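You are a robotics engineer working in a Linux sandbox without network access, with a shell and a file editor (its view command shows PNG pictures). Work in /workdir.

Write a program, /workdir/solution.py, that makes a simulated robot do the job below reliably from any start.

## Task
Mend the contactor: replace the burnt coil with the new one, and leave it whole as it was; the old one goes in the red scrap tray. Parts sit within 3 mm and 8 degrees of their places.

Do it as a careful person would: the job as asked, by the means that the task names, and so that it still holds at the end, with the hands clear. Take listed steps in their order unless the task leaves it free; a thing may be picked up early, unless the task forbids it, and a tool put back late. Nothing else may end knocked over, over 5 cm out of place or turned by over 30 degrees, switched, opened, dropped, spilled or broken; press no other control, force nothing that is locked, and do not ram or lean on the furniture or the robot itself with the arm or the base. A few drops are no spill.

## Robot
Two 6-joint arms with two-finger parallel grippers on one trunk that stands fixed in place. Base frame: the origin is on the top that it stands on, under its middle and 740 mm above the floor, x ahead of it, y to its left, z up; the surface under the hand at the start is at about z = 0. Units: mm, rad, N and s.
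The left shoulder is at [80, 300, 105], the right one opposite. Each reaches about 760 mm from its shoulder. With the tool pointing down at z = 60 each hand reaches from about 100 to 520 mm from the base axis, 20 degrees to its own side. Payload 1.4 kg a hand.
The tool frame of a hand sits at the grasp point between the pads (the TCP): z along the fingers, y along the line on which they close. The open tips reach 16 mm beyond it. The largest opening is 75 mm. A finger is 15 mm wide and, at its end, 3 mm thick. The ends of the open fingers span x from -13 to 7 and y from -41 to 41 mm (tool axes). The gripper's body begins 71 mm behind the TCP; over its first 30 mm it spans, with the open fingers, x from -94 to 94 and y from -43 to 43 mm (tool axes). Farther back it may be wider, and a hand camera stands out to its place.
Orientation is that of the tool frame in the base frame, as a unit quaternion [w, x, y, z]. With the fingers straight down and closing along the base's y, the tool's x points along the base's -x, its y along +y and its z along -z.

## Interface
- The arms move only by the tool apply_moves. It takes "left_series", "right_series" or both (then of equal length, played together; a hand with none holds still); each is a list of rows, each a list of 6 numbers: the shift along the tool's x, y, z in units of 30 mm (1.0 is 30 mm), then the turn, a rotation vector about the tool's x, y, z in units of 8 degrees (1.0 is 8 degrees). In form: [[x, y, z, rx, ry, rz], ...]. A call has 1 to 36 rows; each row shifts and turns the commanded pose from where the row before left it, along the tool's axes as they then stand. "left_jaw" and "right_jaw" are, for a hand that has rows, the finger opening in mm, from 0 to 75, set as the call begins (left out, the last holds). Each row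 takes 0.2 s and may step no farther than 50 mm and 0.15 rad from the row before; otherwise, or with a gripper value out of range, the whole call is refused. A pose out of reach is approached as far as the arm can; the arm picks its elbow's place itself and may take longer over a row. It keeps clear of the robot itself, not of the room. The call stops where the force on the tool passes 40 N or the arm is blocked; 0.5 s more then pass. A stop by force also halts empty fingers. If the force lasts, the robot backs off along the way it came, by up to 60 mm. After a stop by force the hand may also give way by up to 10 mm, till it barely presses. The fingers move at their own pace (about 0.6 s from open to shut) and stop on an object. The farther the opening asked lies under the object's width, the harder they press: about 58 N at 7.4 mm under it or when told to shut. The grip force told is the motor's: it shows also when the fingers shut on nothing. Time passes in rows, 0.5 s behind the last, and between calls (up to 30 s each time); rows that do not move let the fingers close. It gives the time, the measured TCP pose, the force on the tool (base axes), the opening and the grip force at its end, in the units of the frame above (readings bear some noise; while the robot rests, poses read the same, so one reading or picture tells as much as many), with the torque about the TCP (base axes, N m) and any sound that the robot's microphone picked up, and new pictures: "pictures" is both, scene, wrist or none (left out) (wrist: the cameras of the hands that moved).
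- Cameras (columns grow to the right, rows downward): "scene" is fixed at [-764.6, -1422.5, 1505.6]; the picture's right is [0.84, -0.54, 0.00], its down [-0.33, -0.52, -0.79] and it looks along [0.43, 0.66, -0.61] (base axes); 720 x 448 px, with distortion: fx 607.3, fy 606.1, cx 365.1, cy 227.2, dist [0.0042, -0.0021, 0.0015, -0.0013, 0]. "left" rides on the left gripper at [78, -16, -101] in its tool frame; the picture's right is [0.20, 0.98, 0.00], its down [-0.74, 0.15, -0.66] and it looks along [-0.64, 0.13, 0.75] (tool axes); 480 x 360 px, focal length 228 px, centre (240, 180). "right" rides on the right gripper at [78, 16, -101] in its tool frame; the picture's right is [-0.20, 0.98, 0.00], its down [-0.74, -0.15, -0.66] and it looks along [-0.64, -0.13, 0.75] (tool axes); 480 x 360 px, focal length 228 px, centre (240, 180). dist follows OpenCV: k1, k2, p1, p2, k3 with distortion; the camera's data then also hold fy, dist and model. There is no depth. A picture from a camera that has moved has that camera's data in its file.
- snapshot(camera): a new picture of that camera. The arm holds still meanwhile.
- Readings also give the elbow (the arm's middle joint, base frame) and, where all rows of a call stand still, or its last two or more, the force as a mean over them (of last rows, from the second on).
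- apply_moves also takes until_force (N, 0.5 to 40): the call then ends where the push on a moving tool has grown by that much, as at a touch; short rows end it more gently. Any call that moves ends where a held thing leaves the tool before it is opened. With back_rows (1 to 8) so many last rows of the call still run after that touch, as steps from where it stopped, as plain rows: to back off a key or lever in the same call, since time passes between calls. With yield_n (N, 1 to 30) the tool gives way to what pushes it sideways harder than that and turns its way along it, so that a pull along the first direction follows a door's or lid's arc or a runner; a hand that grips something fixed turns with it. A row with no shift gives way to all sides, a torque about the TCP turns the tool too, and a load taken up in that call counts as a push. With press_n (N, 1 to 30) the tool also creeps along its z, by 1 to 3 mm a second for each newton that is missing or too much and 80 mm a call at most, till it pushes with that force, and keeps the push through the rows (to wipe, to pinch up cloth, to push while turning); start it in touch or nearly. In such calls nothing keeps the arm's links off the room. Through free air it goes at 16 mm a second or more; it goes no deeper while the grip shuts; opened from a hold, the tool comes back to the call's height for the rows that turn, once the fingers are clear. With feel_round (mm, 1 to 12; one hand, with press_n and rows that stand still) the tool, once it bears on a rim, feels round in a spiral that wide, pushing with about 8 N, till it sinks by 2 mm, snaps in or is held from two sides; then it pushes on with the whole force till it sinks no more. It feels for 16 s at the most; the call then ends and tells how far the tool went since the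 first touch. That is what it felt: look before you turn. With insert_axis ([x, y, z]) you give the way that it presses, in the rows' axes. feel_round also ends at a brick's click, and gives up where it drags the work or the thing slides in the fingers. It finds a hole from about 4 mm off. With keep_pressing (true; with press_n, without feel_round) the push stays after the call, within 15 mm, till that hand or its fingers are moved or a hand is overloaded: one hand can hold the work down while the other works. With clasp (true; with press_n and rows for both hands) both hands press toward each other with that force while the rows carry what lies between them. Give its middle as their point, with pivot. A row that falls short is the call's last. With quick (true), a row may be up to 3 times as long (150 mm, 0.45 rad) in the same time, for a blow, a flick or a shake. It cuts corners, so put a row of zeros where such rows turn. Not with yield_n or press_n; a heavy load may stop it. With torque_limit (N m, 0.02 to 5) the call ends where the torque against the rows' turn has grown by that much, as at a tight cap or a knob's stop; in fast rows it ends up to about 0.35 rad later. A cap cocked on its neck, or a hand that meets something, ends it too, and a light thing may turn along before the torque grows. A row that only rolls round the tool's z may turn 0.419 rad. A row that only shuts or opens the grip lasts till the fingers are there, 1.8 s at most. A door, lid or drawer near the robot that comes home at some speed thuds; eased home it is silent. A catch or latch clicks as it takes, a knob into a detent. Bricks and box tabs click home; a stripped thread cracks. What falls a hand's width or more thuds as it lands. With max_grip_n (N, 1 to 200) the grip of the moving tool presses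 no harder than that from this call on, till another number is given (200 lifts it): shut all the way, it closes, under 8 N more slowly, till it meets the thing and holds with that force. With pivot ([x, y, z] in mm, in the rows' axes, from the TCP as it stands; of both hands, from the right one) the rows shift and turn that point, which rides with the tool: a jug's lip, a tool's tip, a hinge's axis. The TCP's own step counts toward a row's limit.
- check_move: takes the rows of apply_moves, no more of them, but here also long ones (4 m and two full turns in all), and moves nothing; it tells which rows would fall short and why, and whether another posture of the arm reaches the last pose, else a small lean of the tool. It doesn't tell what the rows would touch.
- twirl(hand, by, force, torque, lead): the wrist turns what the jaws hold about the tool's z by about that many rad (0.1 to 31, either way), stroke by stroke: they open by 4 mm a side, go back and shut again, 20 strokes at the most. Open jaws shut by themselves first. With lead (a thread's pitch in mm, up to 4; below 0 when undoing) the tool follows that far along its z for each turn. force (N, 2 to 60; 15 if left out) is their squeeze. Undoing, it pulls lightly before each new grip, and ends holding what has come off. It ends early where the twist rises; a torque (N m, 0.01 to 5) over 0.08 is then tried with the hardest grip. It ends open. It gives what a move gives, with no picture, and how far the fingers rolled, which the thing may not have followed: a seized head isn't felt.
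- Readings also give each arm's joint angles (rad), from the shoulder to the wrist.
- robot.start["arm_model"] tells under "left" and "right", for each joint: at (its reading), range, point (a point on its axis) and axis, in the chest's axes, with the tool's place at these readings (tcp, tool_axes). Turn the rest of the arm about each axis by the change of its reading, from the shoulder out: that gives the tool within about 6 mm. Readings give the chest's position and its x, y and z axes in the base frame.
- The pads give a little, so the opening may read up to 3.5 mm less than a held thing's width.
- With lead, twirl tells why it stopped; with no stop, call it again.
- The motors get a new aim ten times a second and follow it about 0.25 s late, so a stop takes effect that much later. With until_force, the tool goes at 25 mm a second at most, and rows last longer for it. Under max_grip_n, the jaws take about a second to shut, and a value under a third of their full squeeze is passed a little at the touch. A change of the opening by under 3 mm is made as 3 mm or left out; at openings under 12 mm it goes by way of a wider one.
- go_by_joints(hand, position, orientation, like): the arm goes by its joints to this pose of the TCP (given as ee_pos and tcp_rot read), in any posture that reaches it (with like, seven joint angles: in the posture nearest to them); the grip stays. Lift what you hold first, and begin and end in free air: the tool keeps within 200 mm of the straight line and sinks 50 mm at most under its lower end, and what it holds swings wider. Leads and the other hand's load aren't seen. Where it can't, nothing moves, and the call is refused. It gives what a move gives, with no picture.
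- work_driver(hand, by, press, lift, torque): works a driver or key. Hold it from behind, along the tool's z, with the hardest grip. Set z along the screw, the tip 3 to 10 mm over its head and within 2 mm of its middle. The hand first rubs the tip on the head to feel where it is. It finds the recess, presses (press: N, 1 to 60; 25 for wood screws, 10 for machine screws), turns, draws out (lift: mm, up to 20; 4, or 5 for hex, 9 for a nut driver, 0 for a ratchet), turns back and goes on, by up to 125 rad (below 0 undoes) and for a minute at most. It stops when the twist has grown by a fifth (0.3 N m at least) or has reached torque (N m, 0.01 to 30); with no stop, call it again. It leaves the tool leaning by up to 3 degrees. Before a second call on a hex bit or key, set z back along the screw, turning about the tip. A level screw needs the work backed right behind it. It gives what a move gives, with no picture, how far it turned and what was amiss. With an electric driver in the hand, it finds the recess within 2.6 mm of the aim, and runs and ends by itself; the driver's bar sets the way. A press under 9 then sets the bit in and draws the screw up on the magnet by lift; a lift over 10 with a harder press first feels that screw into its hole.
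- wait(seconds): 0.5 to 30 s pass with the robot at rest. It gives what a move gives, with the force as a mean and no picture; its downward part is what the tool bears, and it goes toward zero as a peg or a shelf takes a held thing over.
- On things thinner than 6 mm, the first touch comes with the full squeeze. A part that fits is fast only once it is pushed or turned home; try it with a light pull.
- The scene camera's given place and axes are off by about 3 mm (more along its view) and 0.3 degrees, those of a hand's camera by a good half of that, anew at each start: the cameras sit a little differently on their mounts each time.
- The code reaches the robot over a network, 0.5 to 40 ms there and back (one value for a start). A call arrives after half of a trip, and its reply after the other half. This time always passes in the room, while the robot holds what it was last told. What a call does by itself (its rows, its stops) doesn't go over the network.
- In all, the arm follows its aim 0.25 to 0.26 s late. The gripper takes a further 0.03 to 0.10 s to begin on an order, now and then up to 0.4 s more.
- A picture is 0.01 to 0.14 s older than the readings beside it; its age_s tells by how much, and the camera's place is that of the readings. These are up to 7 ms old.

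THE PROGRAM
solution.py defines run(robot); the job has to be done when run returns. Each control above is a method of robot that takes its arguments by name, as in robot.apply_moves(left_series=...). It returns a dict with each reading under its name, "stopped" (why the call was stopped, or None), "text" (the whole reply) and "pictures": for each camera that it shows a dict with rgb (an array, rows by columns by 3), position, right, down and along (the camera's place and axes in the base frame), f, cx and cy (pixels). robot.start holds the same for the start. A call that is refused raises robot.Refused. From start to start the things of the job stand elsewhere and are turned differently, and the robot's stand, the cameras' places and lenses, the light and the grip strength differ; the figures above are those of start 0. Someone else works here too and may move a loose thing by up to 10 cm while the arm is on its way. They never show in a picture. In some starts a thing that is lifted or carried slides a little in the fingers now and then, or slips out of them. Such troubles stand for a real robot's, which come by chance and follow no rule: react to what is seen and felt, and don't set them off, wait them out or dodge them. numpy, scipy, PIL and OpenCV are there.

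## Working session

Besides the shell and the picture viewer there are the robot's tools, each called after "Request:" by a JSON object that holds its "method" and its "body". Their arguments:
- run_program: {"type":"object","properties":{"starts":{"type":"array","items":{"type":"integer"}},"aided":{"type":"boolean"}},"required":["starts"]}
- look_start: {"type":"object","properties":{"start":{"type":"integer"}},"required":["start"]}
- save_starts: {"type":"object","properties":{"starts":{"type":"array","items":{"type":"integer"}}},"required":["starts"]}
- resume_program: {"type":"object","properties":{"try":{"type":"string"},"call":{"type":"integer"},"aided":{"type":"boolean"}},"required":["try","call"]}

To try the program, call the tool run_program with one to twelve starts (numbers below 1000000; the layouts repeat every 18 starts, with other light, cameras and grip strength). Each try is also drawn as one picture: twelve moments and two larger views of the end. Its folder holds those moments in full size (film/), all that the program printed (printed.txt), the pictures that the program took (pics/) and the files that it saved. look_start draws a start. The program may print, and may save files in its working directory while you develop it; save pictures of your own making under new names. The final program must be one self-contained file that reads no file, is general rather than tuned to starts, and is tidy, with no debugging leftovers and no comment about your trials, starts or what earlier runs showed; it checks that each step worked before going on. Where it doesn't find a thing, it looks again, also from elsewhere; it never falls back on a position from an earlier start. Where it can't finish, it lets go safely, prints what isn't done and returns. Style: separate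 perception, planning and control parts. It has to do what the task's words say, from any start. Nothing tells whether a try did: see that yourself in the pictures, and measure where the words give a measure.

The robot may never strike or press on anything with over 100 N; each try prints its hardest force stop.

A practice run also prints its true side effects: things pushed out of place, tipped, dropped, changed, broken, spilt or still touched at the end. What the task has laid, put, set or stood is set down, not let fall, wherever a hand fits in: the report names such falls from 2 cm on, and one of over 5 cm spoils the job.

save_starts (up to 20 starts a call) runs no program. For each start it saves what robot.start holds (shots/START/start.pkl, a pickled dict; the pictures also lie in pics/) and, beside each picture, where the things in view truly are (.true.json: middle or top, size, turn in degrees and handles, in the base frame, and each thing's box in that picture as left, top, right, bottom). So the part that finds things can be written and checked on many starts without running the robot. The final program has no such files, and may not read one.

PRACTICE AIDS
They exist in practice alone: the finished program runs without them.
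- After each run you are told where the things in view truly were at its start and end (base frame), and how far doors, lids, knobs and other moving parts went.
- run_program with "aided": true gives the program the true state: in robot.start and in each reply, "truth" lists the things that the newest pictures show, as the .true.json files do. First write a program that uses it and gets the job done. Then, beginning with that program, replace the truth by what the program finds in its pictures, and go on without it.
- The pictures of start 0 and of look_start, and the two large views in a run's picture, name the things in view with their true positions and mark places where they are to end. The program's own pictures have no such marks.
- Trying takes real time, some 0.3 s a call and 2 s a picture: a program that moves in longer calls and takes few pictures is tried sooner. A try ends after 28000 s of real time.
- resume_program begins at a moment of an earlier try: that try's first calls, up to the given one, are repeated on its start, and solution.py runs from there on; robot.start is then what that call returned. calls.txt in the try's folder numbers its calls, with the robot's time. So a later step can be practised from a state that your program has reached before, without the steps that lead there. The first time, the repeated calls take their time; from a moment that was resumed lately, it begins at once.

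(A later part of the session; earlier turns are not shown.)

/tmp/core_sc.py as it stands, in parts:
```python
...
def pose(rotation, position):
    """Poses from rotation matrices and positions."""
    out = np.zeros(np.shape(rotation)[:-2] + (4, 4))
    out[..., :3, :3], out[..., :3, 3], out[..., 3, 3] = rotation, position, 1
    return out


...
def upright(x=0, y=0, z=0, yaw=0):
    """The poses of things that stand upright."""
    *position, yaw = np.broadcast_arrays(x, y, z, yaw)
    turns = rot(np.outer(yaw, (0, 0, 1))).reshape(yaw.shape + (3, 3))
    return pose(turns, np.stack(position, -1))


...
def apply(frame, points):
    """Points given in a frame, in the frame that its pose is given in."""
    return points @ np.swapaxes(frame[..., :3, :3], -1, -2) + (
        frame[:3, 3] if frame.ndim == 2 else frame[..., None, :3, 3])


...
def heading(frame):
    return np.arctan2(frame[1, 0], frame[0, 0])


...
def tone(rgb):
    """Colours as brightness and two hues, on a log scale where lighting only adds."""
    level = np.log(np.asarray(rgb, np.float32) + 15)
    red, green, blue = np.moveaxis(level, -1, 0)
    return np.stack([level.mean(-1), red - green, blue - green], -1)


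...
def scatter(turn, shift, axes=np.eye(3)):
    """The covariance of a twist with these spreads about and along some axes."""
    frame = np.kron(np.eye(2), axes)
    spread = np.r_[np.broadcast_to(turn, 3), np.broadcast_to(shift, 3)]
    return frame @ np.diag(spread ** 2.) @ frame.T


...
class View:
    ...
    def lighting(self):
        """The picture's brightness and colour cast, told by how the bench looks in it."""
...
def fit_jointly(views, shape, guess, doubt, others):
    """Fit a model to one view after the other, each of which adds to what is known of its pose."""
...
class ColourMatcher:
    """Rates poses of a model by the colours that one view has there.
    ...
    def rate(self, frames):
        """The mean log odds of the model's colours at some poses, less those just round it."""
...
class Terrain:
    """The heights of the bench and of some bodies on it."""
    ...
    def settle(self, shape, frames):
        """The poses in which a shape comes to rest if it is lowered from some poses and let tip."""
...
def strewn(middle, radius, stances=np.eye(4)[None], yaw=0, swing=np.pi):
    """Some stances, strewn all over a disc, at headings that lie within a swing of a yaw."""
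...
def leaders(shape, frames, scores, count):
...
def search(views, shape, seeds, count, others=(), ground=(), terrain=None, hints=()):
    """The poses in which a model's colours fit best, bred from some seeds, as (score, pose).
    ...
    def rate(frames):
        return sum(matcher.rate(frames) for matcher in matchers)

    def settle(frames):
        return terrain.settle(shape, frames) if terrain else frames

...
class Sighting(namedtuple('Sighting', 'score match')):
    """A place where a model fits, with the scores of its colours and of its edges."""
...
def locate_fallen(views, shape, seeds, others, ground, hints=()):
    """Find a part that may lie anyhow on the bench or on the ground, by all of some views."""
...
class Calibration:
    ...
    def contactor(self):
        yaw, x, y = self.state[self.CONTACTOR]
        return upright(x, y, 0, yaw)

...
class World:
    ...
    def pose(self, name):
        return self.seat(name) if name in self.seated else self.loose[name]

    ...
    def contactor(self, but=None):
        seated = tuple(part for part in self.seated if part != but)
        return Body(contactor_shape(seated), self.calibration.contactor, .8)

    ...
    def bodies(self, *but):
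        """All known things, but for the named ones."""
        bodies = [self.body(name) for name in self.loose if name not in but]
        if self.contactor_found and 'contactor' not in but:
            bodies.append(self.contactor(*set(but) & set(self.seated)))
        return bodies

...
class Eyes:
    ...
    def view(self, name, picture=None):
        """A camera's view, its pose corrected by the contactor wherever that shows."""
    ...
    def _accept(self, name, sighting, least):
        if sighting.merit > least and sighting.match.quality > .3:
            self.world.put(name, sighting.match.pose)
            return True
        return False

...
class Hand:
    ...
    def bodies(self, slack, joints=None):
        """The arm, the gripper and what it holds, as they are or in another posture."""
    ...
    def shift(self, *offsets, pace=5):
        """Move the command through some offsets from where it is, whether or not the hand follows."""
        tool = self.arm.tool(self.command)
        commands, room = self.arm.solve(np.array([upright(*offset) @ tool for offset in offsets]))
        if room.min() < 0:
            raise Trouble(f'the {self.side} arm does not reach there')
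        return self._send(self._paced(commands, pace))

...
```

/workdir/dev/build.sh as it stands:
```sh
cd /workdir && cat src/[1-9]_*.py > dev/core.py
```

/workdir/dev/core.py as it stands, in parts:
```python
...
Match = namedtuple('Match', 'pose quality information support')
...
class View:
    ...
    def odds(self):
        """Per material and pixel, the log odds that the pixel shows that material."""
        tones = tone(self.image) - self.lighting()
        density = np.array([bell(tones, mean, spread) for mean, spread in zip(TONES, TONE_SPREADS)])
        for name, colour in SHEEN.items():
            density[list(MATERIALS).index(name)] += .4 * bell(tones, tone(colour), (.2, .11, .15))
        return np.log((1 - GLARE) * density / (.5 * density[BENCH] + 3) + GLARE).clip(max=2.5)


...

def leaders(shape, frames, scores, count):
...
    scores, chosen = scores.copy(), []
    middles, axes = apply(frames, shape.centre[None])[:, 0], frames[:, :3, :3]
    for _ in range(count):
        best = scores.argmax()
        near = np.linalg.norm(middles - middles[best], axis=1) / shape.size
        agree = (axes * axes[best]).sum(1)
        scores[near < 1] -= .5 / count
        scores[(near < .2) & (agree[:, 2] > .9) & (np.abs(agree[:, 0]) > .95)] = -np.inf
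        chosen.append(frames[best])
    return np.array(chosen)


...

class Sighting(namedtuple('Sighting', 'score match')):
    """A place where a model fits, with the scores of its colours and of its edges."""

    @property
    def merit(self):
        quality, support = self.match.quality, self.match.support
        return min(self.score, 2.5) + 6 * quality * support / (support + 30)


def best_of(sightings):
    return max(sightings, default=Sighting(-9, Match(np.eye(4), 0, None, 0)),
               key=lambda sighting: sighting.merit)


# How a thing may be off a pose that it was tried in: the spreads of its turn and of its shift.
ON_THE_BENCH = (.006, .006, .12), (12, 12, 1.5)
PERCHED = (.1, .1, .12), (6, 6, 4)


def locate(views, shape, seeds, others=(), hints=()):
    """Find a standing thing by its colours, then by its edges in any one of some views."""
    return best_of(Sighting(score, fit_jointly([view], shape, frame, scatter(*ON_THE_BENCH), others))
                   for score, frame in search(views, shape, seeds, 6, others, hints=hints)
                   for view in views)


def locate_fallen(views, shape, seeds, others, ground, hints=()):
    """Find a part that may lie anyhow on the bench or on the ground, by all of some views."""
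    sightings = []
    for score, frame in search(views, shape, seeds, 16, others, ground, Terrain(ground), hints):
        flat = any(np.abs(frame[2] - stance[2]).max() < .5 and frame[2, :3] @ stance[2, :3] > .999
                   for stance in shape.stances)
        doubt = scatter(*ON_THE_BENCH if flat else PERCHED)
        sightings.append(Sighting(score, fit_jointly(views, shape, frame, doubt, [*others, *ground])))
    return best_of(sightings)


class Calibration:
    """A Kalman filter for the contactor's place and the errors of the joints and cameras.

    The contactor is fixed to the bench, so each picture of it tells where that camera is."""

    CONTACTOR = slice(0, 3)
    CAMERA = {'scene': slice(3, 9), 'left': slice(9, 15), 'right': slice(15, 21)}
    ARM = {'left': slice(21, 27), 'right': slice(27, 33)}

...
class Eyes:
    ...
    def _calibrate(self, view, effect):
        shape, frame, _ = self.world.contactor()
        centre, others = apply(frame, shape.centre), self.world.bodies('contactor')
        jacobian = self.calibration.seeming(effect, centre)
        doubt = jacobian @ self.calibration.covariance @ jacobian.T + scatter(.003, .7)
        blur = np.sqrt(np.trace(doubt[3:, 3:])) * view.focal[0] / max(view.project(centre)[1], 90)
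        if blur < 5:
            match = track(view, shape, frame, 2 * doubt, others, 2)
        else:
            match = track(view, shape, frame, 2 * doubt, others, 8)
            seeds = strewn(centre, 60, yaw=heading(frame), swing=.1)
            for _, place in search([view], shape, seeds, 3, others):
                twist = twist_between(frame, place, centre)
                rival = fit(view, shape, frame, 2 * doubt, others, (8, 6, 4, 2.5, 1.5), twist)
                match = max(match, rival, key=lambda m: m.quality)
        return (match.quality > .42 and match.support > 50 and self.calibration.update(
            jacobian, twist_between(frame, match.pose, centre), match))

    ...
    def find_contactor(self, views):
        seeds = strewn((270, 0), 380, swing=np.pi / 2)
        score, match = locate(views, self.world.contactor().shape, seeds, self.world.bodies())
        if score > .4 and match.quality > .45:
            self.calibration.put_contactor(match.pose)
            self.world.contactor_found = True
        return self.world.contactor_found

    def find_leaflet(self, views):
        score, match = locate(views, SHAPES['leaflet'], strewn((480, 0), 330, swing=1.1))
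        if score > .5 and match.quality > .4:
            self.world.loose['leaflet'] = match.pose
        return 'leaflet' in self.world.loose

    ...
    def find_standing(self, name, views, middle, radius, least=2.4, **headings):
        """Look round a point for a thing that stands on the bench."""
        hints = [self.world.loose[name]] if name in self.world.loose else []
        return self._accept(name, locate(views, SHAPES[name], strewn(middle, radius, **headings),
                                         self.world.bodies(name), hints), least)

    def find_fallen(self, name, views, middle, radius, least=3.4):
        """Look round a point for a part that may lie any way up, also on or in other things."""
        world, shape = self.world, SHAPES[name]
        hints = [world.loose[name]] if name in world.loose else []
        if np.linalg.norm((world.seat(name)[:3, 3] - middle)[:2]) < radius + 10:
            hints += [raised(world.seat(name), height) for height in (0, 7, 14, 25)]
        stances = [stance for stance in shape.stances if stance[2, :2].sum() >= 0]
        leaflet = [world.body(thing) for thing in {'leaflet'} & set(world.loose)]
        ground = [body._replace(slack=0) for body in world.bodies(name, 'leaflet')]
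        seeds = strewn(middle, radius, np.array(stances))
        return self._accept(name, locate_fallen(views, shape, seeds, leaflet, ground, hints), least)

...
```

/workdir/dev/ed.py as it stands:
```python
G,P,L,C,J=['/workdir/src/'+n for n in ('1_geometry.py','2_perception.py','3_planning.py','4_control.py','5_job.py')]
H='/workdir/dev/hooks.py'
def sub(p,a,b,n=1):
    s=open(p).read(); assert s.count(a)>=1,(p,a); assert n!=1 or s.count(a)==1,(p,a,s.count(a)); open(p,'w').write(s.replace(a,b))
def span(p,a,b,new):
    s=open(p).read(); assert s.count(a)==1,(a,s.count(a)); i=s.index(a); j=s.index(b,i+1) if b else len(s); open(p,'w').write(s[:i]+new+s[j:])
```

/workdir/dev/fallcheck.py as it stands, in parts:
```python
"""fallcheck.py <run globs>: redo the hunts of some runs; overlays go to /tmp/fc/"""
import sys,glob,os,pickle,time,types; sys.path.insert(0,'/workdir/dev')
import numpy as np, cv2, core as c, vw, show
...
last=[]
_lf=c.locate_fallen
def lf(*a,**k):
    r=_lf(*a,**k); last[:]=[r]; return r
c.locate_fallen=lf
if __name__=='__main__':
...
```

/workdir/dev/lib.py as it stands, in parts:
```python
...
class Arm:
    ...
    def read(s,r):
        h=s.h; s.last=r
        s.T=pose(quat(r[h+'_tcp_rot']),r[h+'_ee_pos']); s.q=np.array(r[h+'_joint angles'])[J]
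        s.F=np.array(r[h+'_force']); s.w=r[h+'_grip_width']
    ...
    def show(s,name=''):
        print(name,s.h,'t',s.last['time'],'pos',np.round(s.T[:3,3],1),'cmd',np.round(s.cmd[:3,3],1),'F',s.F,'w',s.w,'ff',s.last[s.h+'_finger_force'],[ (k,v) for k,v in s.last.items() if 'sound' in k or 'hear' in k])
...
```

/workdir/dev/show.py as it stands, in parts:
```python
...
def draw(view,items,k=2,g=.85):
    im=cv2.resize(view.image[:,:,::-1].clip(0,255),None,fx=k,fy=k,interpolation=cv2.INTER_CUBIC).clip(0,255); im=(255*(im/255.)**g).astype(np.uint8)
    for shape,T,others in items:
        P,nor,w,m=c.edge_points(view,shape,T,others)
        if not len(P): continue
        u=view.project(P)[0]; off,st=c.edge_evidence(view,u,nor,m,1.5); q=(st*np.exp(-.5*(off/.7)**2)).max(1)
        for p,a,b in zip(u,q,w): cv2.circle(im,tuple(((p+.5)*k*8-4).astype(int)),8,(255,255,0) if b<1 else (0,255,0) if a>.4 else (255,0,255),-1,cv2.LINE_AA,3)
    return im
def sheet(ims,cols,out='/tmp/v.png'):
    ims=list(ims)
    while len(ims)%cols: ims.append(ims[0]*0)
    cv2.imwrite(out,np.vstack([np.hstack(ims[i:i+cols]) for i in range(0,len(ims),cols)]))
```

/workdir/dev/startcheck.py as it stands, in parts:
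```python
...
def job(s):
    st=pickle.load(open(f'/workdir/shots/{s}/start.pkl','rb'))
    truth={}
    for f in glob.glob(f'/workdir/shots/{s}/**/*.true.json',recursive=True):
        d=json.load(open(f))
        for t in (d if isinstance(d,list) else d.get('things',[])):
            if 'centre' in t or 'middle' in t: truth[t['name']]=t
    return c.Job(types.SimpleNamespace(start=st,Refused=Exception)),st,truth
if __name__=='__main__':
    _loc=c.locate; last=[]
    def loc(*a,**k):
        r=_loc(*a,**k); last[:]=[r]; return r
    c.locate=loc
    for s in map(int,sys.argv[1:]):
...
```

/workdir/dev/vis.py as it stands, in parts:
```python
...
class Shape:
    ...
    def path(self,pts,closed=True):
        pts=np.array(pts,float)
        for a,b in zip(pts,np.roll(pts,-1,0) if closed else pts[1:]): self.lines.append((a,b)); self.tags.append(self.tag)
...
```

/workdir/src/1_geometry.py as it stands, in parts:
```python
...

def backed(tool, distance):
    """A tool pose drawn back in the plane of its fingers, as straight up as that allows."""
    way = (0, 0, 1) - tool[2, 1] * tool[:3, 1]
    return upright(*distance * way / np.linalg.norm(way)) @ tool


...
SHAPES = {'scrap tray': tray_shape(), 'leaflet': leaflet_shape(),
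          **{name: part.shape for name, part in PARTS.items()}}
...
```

View /tmp/fc/0.png

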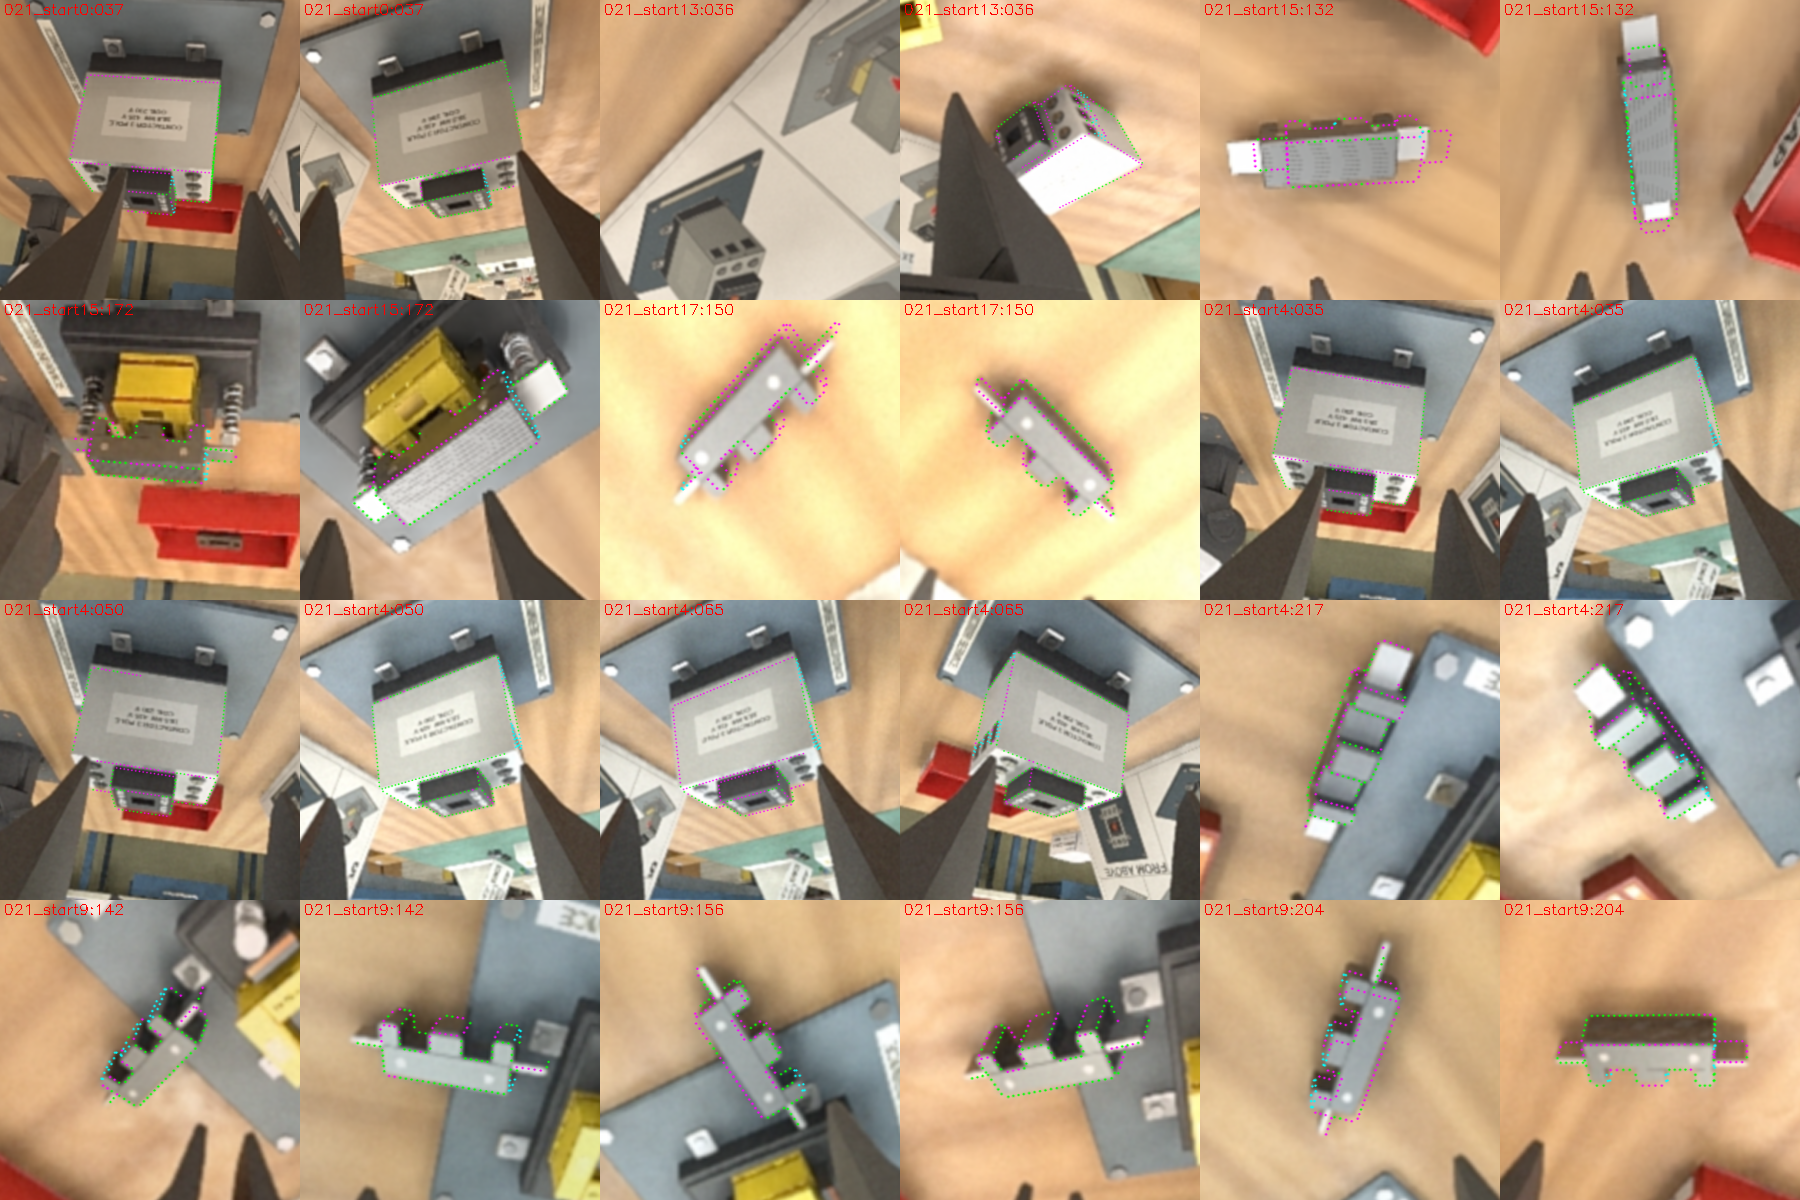

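```bash
sleep 200; cat /tmp/sc_a.txt
```

```text
 0 | leaflet 3.6 s1.4 q0.40 e29 BAD | cover 5.3 s2.0 q0.69 e10 | ap tray 6.6 s2.1 q0.85 e3 | ew coil 2.4 s1.1 q0.72 e9 7s
 1 | leaflet 5.7 s2.1 q0.67 e3 | cover 6.0 s1.9 q0.79 e10 | ap tray 7.3 s2.7 q0.90 e8 | ew coil 2.8 s1.1 q0.62 e9 5s
 2 | leaflet 5.6 s2.0 q0.64 e5 | cover 6.3 s2.6 q0.68 e5 | ap tray 6.3 s1.9 q0.85 e12 | ew coil 3.8 s1.8 q0.52 e5 6s
 3 | leaflet 6.5 s2.1 q0.84 e10 | cover 6.3 s2.3 q0.72 e6 | ap tray 6.9 s2.8 q0.84 e3 | ew coil 4.7 s1.9 q0.65 e5 6s
 4 | leaflet 6.5 s2.4 q0.74 e2 | cover 6.6 s2.4 q0.76 e6 | ap tray 6.3 s1.6 q0.91 e5 | ew coil 3.8 s1.7 q0.49 e5 5s
 5 | leaflet 6.9 s2.7 q0.82 e8 | cover 6.5 s2.5 q0.71 e4 | ap tray 5.9 s2.7 q0.65 e9 | ew coil 4.7 s2.1 q0.60 e3 5s
 6 | leaflet 5.8 s2.4 q0.60 e6 | cover 6.7 s2.4 q0.79 e6 | ap tray 5.2 s2.5 q0.51 e19 | ew coil 3.0 s1.0 q0.57 e3 6s
 7 | leaflet 5.9 s1.9 q0.74 e7 | cover 4.9 s1.4 q0.62 e1 | ap tray 3.8 s1.1 q0.54 e25 | ew coil 3.0 s1.2 q0.43 e0 5s
 8 | leaflet 5.7 s1.9 q0.69 e8 | cover 6.2 s2.3 q0.69 e8 | ap tray 6.8 s3.0 q0.79 e8 | ew coil 3.9 s1.9 q0.47 e4 6s
 9 | leaflet 6.8 s2.6 q0.79 e10 | cover 6.4 s2.3 q0.73 e7 | ap tray 4.4 s0.7 q0.70 e6 | ew coil 3.8 s1.9 q0.46 e2 6s
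10 | leaflet 6.1 s2.1 q0.76 e7 | cover 6.4 s2.2 q0.73 e5 | ap tray 4.3 s0.8 q0.84 e6 | ew coil 4.0 s2.0 q0.49 e6 6s
11 | leaflet 5.5 s2.5 q0.56 e3 | cover 6.6 s2.7 q0.73 e2 | ap tray 5.4 s2.1 q0.63 e12 | ew coil 4.1 s1.9 q0.54 e4 6s
12 | leaflet 6.5 s2.7 q0.73 e8 | cover 6.4 s2.7 q0.71 e5 | ap tray 6.0 s2.9 q0.66 e2 | ew coil 4.3 s2.0 q0.52 e8 6s
13 | leaflet 6.8 s2.4 q0.83 e7 | cover 6.5 s2.3 q0.74 e3 | ap tray 3.9 s1.0 q0.67 e7 | ew coil 5.6 s2.6 q0.67 e2 6s
14 | leaflet 5.4 s2.9 q0.52 e6 | cover 5.7 s2.0 q0.66 e5 | ap tray 4.7 s1.5 q0.58 e11 | ew coil 4.1 s1.6 q0.54 e7 6s
15 | leaflet 5.5 s2.3 q0.57 e2 | cover 6.4 s2.3 q0.73 e6 | ap tray 5.6 s1.7 q0.77 e22 | ew coil 4.2 s2.0 q0.54 e7 6s
16 | leaflet 6.9 s2.7 q0.82 e9 | cover 6.6 s2.6 q0.73 e10 | ap tray 6.9 s2.8 q0.83 e6 | ew coil 4.2 s2.0 q0.52 e5 6s
17 | leaflet 5.9 s2.5 q0.60 e2 | cover 5.5 s1.7 q0.70 e3 | ap tray 6.9 s2.9 q0.82 e7 | ew coil 4.9 s2.0 q0.66 e3 6s
18 | leaflet 6.4 s2.7 q0.69 e3 | cover 6.7 s2.4 q0.77 e1 | ap tray 6.9 s2.7 q0.89 e4 | ew coil 4.3 s1.9 q0.61 e1 6s
19 | leaflet 5.4 s2.5 q0.53 e4 | cover 6.2 s2.2 q0.71 e4 | ap tray 4.9 s0.8 q0.78 e10 | ew coil 4.3 s2.0 q0.55 e9 6s
20 | leaflet 5.8 s2.2 q0.66 e6 | cover 6.4 s2.7 q0.74 e4 | ap tray 4.3 s1.5 q0.54 e5 | ew coil 4.0 s2.0 q0.63 e2 6s
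21 | leaflet 6.6 s2.3 q0.83 e8 | cover 6.6 s2.3 q0.75 e4 | ap tray 6.8 s2.2 q0.87 e1 | ew coil 4.1 s1.9 q0.53 e5 6s
22 | leaflet 6.9 s2.4 q0.82 e2 | cover 6.1 s2.4 q0.67 e6 | ap tray 5.7 s2.1 q0.73 e9 | ew coil 4.2 s2.0 q0.55 e8 6s
23 | leaflet 6.9 s2.7 q0.82 e6 | cover 6.6 s2.5 q0.74 e7 | ap tray 6.2 s2.8 q0.71 e7 | ew coil 4.2 s2.1 q0.50 e4 6s
24 | leaflet 5.7 s2.1 q0.76 e2 | cover 6.3 s2.3 q0.71 e3 | ap tray 6.8 s2.4 q0.84 e2 | ew coil 1.1 s0.3 q0.52 e7 6s
25 | leaflet 7.3 s2.8 q0.87 e5 | cover 6.5 s2.3 q0.79 e3 | ap tray 7.0 s2.8 q0.87 e1 | ew coil 4.3 s2.1 q0.58 e4 6s
26 | leaflet 6.1 s3.3 q0.65 e6 | cover 6.2 s2.3 q0.74 e5 | ap tray 3.8 s0.3 q0.64 e7 | ew coil 3.8 s1.9 q0.56 e3 5s
27 | leaflet 5.6 s1.7 q0.71 e5 | cover 6.3 s2.0 q0.79 e5 | ap tray 7.0 s2.5 q0.85 e5 | ew coil 0.5 s0.0 q0.11 e12385 BAD 6s
28 | leaflet 5.8 s2.7 q0.60 e7 | cover 5.9 s2.2 q0.68 e6 | ap tray 3.2 s0.7 q0.64 e4 | ew coil 2.8 s1.4 q0.38 e5 5s
29 | leaflet 5.6 s2.5 q0.57 e4 | cover 6.3 s3.0 q0.70 e8 | ap tray 5.6 s2.0 q0.70 e12 | ew coil 3.5 s1.8 q0.48 e4 6s
30 | leaflet 4.4 s2.3 q0.42 e8 | cover 6.4 s2.6 q0.78 e5 | ap tray 6.0 s2.8 q0.66 e3 | ew coil 3.8 s1.9 q0.44 e2 6s
31 | leaflet 5.9 s2.0 q0.72 e3 | cover 6.0 s2.2 q0.67 e8 | ap tray 3.8 s0.4 q0.65 e17 | ew coil 5.0 s2.2 q0.62 e4 6s
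32 | leaflet 5.9 s1.8 q0.79 e5 | cover 6.3 s2.3 q0.74 e5 | ap tray 5.9 s2.6 q0.64 e10 | ew coil 3.7 s1.8 q0.45 e7 5s
33 | leaflet 5.3 s2.2 q0.55 e7 | cover 6.3 s2.5 q0.74 e8 | ap tray 5.1 s1.6 q0.68 e23 | ew coil 4.1 s2.1 q0.60 e7 5s
34 | leaflet 6.2 s2.6 q0.69 e8 | cover 6.4 s2.4 q0.73 e4 | ap tray 7.0 s2.4 q0.86 e3 | ew coil 4.0 s2.0 q0.49 e2 6s
35 | leaflet 4.2 s2.8 q0.35 e10 | cover 6.5 s2.3 q0.75 e8 | ap tray 6.9 s3.4 q0.82 e4 | ew coil 4.8 s1.9 q0.64 e6 5s
36 | leaflet 6.5 s2.5 q0.74 e15 | cover 6.3 s2.3 q0.72 e9 | ap tray 6.1 s2.3 q0.71 e8 | ew coil 4.5 s2.0 q0.61 e7 5s
37 | leaflet 4.6 s1.2 q0.64 e13 | cover 5.6 s1.6 q0.76 e13 | ap tray 5.8 s2.0 q0.72 e10 | ew coil 3.3 s1.5 q0.49 e12 5s
38 | leaflet 5.4 s2.2 q0.58 e11 | cover 6.7 s2.8 q0.76 e9 | ap tray 5.1 s2.4 q0.52 e22 | ew coil 4.2 s1.8 q0.61 e11 6s
39 | leaflet 4.6 s1.2 q0.67 e8 | cover 5.5 s1.9 q0.73 e11 | ap tray 5.0 s2.1 q0.54 e14 | ew coil 3.7 s1.9 q0.60 e4 6s
40 | leaflet 5.6 s2.5 q0.55 e8 | cover 6.5 s2.3 q0.75 e10 | ap tray 5.6 s2.1 q0.70 e6 | ew coil 4.2 s1.9 q0.58 e9 6s
41 | leaflet 6.7 s2.4 q0.81 e7 | cover 6.1 s2.5 q0.68 e1 | ap tray 6.1 s2.6 q0.68 e8 | ew coil 4.1 s2.1 q0.54 e4 6s
42 | leaflet 6.1 s2.6 q0.73 e11 | cover 6.7 s2.3 q0.79 e5 | ap tray 7.0 s2.4 q0.88 e6 | ew coil 3.6 s1.6 q0.49 e5 6s
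43 | leaflet 5.7 s2.3 q0.63 e14 | cover 6.3 s2.3 q0.75 e9 | ap tray 6.5 s2.6 q0.78 e3 | ew coil 3.8 s1.9 q0.47 e8 6s
44 | leaflet 5.2 s1.9 q0.61 e5 | cover 4.6 s1.2 q0.64 e2 | ap tray 6.7 s3.4 q0.77 e6 | ew coil 2.6 s1.2 q0.40 e5 6s
45 | leaflet 3.7 s2.0 q0.32 e114 BAD | cover 6.0 s2.1 q0.71 e2 | ap tray 4.8 s1.3 q0.75 e2 | ew coil 4.3 s2.0 q0.57 e5 6s
46 | leaflet 3.8 s1.0 q0.54 e10 | cover 4.7 s1.0 q0.77 e4 | ap tray 5.5 s2.4 q0.60 e6 | ew coil 2.2 s0.8 q0.65 e2 6s
47 | leaflet 4.5 s2.3 q0.39 e7 | cover 6.5 s2.7 q0.76 e6 | ap tray 5.2 s2.0 q0.62 e12 | ew coil 4.1 s1.9 q0.52 e7 6s
48 | leaflet 5.3 s2.4 q0.53 e3 | cover 6.3 s2.3 q0.71 e6 | ap tray 6.4 s2.5 q0.74 e7 | ew coil 4.1 s1.9 q0.50 e8 6s
49 | leaflet 5.6 s2.1 q0.65 e12 | cover 6.2 s2.3 q0.72 e6 | ap tray 5.7 s1.4 q0.86 e19 | ew coil 5.3 s2.4 q0.61 e5 6s
50 | leaflet 6.3 s2.7 q0.84 e20 | cover 6.3 s2.3 q0.71 e6 | ap tray 5.8 s2.6 q0.62 e10 | ew coil 5.0 s2.1 q0.64 e4 6s
51 | leaflet 5.8 s2.4 q0.59 e6 | cover 6.6 s2.6 q0.75 e6 | ap tray 5.9 s1.8 q0.80 e21 | ew coil 4.3 s1.9 q0.59 e5 6s
52 | leaflet 6.8 s2.5 q0.81 e10 | cover 6.5 s2.5 q0.75 e9 | ap tray 5.5 s2.9 q0.56 e24 | ew coil 4.2 s2.0 q0.56 e8 6s
53 | leaflet 5.5 s3.2 q0.61 e8 | cover 2.8 s1.2 q0.29 e437 BAD 3s
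```

```bash
cd /workdir/dev; cat > /tmp/e3.py <<'E'
import sys; sys.path.insert(0,'/workdir/dev')
from ed import *
span(P,"def leaders(shape","class Calibration:",'''class Sighting(namedtuple('Sighting', 'score match')):
    """A place where a model fits, with the scores of its colours and of its edges."""

    @property
    def merit(self):
        quality, support = self.match.quality, self.match.support
        return min(self.score, 2.5) + 6 * quality * support / (support + 30)


class Search:
    """Looks for a model in some views: first by its colours, then by its edges.

    If a ground is given, the thing may lie anyhow on those bodies or on the bench."""

    # How a thing may be off a pose that it was tried in: the spreads of its turn and of its shift.
    ON_THE_BENCH = scatter((.006, .006, .12), (12, 12, 1.5))
    PERCHED = scatter((.1, .1, .12), (6, 6, 4))

    def __init__(self, views, shape, others, ground=()):
        self.views, self.shape, self.bodies = views, shape, [*others, *ground]
        self.matchers = [ColourMatcher(view, shape, others, ground) for view in views]
        self.terrain = Terrain(ground) if ground else None
        self.random = np.random.default_rng(0)

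    def _rate(self, frames):
        return sum(matcher.rate(frames) for matcher in self.matchers)

    def _settle(self, frames):
        return self.terrain.settle(self.shape, frames) if self.terrain else frames

    def _shaken(self, frames, count, spread):
        """Variants of each of some poses. The first variant is the pose itself."""
        x, y, yaw = spread * self.random.normal(size=(3, count, 1)) * (np.arange(count) > 0)[:, None]
        step, middles = min(self.shape.size / 12, 15), apply(frames, self.shape.centre[None])[:, 0].T
        places = upright(middles[0] + step * x, middles[1] + step * y, 0, 15 * yaw / self.shape.size)
        return self._settle((places @ upright(*-middles[:2]) @ frames).reshape(-1, 4, 4))

    def _leaders(self, frames, count):
        """The best of some poses: no two alike, and not all in one place."""
        scores, chosen = self._rate(frames), []
        middles, axes = apply(frames, self.shape.centre[None])[:, 0], frames[:, :3, :3]
        for _ in range(count):
            best = scores.argmax()
            near = np.linalg.norm(middles - middles[best], axis=1) / self.shape.size
            agree = (axes * axes[best]).sum(1)
            scores[near < 1] -= .5 / count
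            scores[(near < .2) & (agree[:, 2] > .9) & (np.abs(agree[:, 0]) > .95)] = -np.inf
            chosen.append(frames[best])
        return np.array(chosen)

    def breed(self, seeds, count):
        """The poses in which the colours fit best, bred from some seeds."""
        frames = self._leaders(self._settle(seeds), 3 * count)
        for spread in (1, .6, .3):
            trials = self._shaken(frames, 30, spread)
            best = self._rate(trials).reshape(30, -1).argmax(0)
            frames = trials.reshape(30, -1, 4, 4)[best, np.arange(len(frames))]
        return self._leaders(frames, count)

    def _sightings(self, score, frame):
        """A lying thing is fitted to all views jointly; for a standing one, any view will do."""
        flat = any(np.abs((frame - stance)[2] * (15, 15, 15, 1)).max() < .7
                   for stance in self.shape.stances) if self.terrain else True
        doubt = self.ON_THE_BENCH if flat else self.PERCHED
        return [Sighting(score, fit_jointly(views, self.shape, frame, doubt, self.bodies))
                for views in ([self.views] if self.terrain else [[view] for view in self.views])]

    def locate(self, seeds, hints=()):
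        """The best sighting. Hints are poses that are tried as they are."""
        frames = np.array([*self.breed(seeds, 14 if self.terrain else 5), *hints])
        found = [Sighting(-9, Match(np.eye(4), 0, None, 0))]
        for score, frame in zip(self._rate(frames), frames):
            found += self._sightings(score, frame) if score > -.5 else []
        best = max(found, key=lambda sighting: sighting.merit)
        for frame in self._shaken(best.match.pose[None], 8, 1) if best.merit > 0 else ():
            found += self._sightings(best.score, frame if self.terrain else levelled(frame))
        return max(found, key=lambda sighting: sighting.merit)


''')
sub(G,"def backed(tool",'''def levelled(frame):
    """The nearest pose that stands upright on the bench."""
    return upright(*frame[:2, 3], 0, heading(frame))


def backed(tool''')
sub(P,"for _, place in search([view], shape, seeds, 3, others):","for place in Search([view], shape, others).breed(seeds, 3):")
sub(P,'''        seeds = strewn((270, 0), 380, swing=np.pi / 2)
        score, match = locate(views, self.world.contactor().shape, seeds, self.world.bodies())
''','''        search = Search(views, self.world.contactor().shape, self.world.bodies())
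        score, match = search.locate(strewn((270, 0), 380, swing=np.pi / 2))
''')
sub(P,"locate(views, SHAPES['leaflet'], strewn((480, 0), 330, swing=1.1))","Search(views, SHAPES['leaflet'], ()).locate(strewn((480, 0), 330, swing=1.1))")
sub(P,'''        return self._accept(name, locate(views, SHAPES[name], strewn(middle, radius, **headings),
                                         self.world.bodies(name), hints), least)''','''        search = Search(views, SHAPES[name], self.world.bodies(name))
        return self._accept(name, search.locate(strewn(middle, radius, **headings), hints), least)''')
sub(P,"locate_fallen(views, shape, seeds, leaflet, ground, hints), least)","Search(views, shape, leaflet, ground).locate(seeds, hints), least)")
sub(P,'''        tones = tone(self.image) - self.lighting()
''','''        tones = tone(self.image) - self.lighting()
        tones[self.image.min(2) > 240, 1:] = 0
''')
E
python /tmp/e3.py; sh build.sh
python - <<'E'
import re
s=open('startcheck.py').read().replace("_loc=c.locate;","_loc=c.Search.locate;").replace("c.locate=loc","c.Search.locate=loc"); open('startcheck.py','w').write(s)
s=open('fallcheck.py').read().replace("_lf=c.locate_fallen","_lf=c.Search.locate").replace("c.locate_fallen=lf","c.Search.locate=lf"); open('fallcheck.py','w').write(s)
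E
export OMP_NUM_THREADS=1 OPENBLAS_NUM_THREADS=1; python fallcheck.py '021_start*' > /tmp/f.txt & python startcheck.py 0 6 7 9 13 15 20 28 30 31 33 35 38 45 47 52; wait; cat /tmp/f.txt
```

```text
 0 | leaflet 4.2 s1.4 q0.56 e7 | cover 5.2 s1.8 q0.70 e15 | ap tray 6.3 s2.0 q0.86 e3 | ew coil 2.3 s1.0 q0.75 e12 8s
 6 | leaflet 6.0 s2.4 q0.73 e10 | cover 6.8 s2.4 q0.79 e6 | ap tray 6.9 s2.5 q0.83 e7 | ew coil 2.9 s1.0 q0.56 e3 8s
 7 | leaflet 5.9 s1.9 q0.74 e7 | cover 4.9 s1.4 q0.62 e1 | ap tray 5.9 s1.5 q0.85 e2 | ew coil 3.2 s1.2 q0.46 e6 7s
 9 | leaflet 6.8 s2.6 q0.79 e10 | cover 6.4 s2.3 q0.73 e7 | ap tray 4.4 s0.7 q0.70 e6 | ew coil 3.8 s1.9 q0.46 e2 7s
13 | leaflet 6.8 s2.4 q0.83 e7 | cover 6.5 s2.3 q0.74 e3 | ap tray 4.9 s1.0 q0.79 e19 | ew coil 5.6 s2.6 q0.67 e3 8s
15 | leaflet 6.6 s2.4 q0.75 e9 | cover 6.8 s2.2 q0.92 e10 | ap tray 5.6 s1.6 q0.77 e2 | ew coil 4.2 s2.0 q0.54 e7 8s
20 | leaflet 5.8 s2.2 q0.66 e6 | cover 6.4 s2.7 q0.74 e4 | ap tray 5.9 s1.6 q0.83 e16 | ew coil 4.1 s2.0 q0.62 e2 7s
28 | leaflet 6.4 s2.7 q0.75 e9 | cover 5.9 s2.2 q0.68 e6 | ap tray 4.1 s0.6 q0.69 e18 | ew coil 2.8 s1.4 q0.39 e6 7s
30 | leaflet 6.6 s2.3 q0.78 e6 | cover 6.4 s2.5 q0.78 e5 | ap tray 6.3 s2.8 q0.71 e1 | ew coil 3.8 s1.9 q0.45 e2 8s
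31 | leaflet 6.7 s2.4 q0.80 e3 | cover 6.0 s2.2 q0.67 e8 | ap tray 4.6 s0.4 q0.83 e18 | ew coil 5.0 s2.2 q0.61 e4 7s
33 | leaflet 6.6 s2.2 q0.79 e6 | cover 6.4 s2.5 q0.75 e8 | ap tray 5.1 s1.6 q0.68 e23 | ew coil 4.1 s2.1 q0.59 e7 7s
35 | leaflet 5.9 s2.8 q0.70 e6 | cover 6.5 s2.3 q0.75 e8 | ap tray 7.0 s3.4 q0.83 e4 | ew coil 4.8 s1.9 q0.64 e6 7s
38 | leaflet 6.0 s2.2 q0.72 e10 | cover 6.7 s2.8 q0.76 e9 | ap tray 5.5 s2.5 q0.58 e4 | ew coil 4.3 s1.8 q0.63 e11 8s
45 | leaflet 4.2 s2.0 q0.41 e115 BAD | cover 6.1 s2.1 q0.72 e2 | ap tray 4.8 s1.3 q0.75 e2 | ew coil 4.3 s2.0 q0.57 e5 7s
47 | leaflet 6.6 s2.3 q0.78 e4 | cover 6.5 s2.7 q0.76 e6 | ap tray 5.2 s2.0 q0.62 e12 | ew coil 4.1 s1.9 q0.52 e7 8s
52 | leaflet 6.8 s2.5 q0.81 e10 | cover 6.5 s2.5 q0.75 e9 | ap tray 5.5 s2.9 q0.57 e2 | ew coil 4.2 s2.0 q0.56 e8 7s
021_start0:037 cover True m 6.7 s 3.0 q 0.75 n 440 err [ 0.4 -1.1  1. ] tilt 0 +0 z 71.0 9s
021_start13:036 cover True m 3.6 s 1.7 q 0.36 n 215 err [-8.4  1.9  0.2] tilt 90 +0 z 29.0 7s
021_start15:132 armature True m 4.8 s 5.0 q 0.42 n 267 err [-8.  -2.9 -0.8] tilt 0 +0 z 12.0 4s
021_start15:172 armature True m 5.5 s 2.3 q 0.59 n 292 err [ 0.6 -0.6 -0.4] tilt 0 +4 z 73.0 4s
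021_start17:150 armature True m 5.1 s 4.7 q 0.47 n 386 err [ 3.  -0.6 -0.8] tilt 90 +0 z 10.0 3s
021_start4:035 cover True m 7.1 s 4.3 q 0.80 n 601 err [-0.5 -1.7  1.1] tilt 0 +0 z 71.0 10s
021_start4:050 cover True m 7.0 s 3.8 q 0.79 n 616 err [-0.6 -2.   1.4] tilt 0 +0 z 71.0 10s
021_start4:065 cover True m 6.7 s 3.2 q 0.74 n 551 err [-0.7  2.1  2. ] tilt 0 +0 z 71.0 10s
021_start4:217 armature True m 5.7 s 6.2 q 0.58 n 320 err [ 0.2 -1.1 -1.1] tilt 180 -0 z 12.0 5s
021_start9:142 armature True m 5.6 s 2.6 q 0.60 n 194 err [ 1.8 -0.2 -3.5] tilt 88 +1 z 17.0 4s
021_start9:156 armature True m 5.6 s 2.8 q 0.57 n 304 err [ 1.2  0.6 -1.1] tilt 88 +2 z 17.0 4s
021_start9:204 armature True m 5.2 s 4.8 q 0.49 n 272 err [ 0.2 -1.6 -1.6] tilt 90 +0 z 10.0 4s
021_start9:218 armature True m 5.4 s 3.1 q 0.55 n 242 err [-2.4 -1.1 -1. ] tilt 90 +0 z 10.0 3s
021_start9:234 armature True m 5.4 s 4.5 q 0.53 n 304 err [-0.9 -1.2 -0.6] tilt 90 +0 z 10.0 4s
021_start9:249 armature True m 5.3 s 4.7 q 0.51 n 302 err [-2.4 -0.3 -3.3] tilt 90 -0 z 10.0 4s
021_start9:263 armature True m 5.4 s 3.3 q 0.55 n 242 err [-0.4 -1.  -1. ] tilt 90 -0 z 10.0 3s
021_start9:279 armature True m 5.2 s 5.1 q 0.50 n 306 err [-4.3 -1.5 -1.1] tilt 90 +0 z 10.0 4s
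021_start9:302 armature True m 5.0 s 4.5 q 0.47 n 310 err [-1.1 -1.  -1. ] tilt 90 +0 z 10.0 4s
021_start9:336 armature True m 5.3 s 4.9 q 0.52 n 294 err [-0.8 -1.  -0.7] tilt 0 +0 z 12.0 4s
021_start9:366 armature True m 5.1 s 4.4 q 0.47 n 277 err [ 1.4  0.4 -1.4] tilt 90 +0 z 10.0 4s
```

```bash
cd /workdir/dev; cat > /tmp/t.py <<'E'
import sys; sys.path.insert(0,'/workdir/dev')
import numpy as np, core as c, show, cv2
from startcheck import job
j,st,truth=job(45); e=j.eyes; views=[e.view(n,p) for n,p in st['pictures'].items()]
t=truth['contactor leaflet']; print(t)
sh=c.SHAPES['leaflet']; S=c.Search(views,sh,())
fr=S.breed(c.strewn((480,0),330,swing=1.1),5)
for f,s in zip(fr,S._rate(fr)): print(s,f[:3,3],np.degrees(c.heading(f)))
T=c.upright(*t['centre'][:2],0,np.radians(t['yaw']+90)); print('true',[m.rate(T[None]) for m in S.matchers],[m.rate(fr[:1]) for m in S.matchers])
r=S.locate(c.strewn((480,0),330,swing=1.1))
ims=[cv2.resize(show.draw(v,[(sh,r.match.pose,[])],2),(800,560)) for v in views]; show.sheet(ims,2)
E
python /tmp/t.py
```

```text
{'name': 'contactor leaflet', 'centre': [543.0, 134.0, 133.0], 'size': [420.0, 193.0, 265.0], 'yaw': -97.0, 'tilt': 0, 'foot_top_z': [0.0, 265.0], 'box': [0, 80, 272, 360]}
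2.1639583 [533.3 121.3   0. ] -18.15634282130194
1.9737263 [563.8 247.1   0. ] -9.459024649392164
1.9279997 [547.1 129.9   0. ] 5.3569061319766895
1.7205079 [625.2 196.4   0. ] 55.792924530794515
1.6147072 [585.3 257.9   0. ] -31.27724951269656
true [array([1.8], dtype=float32), array([-0.], dtype=float32), array([0.1], dtype=float32)] [array([1.6], dtype=float32), array([0.1], dtype=float32), array([0.4], dtype=float32)]
```

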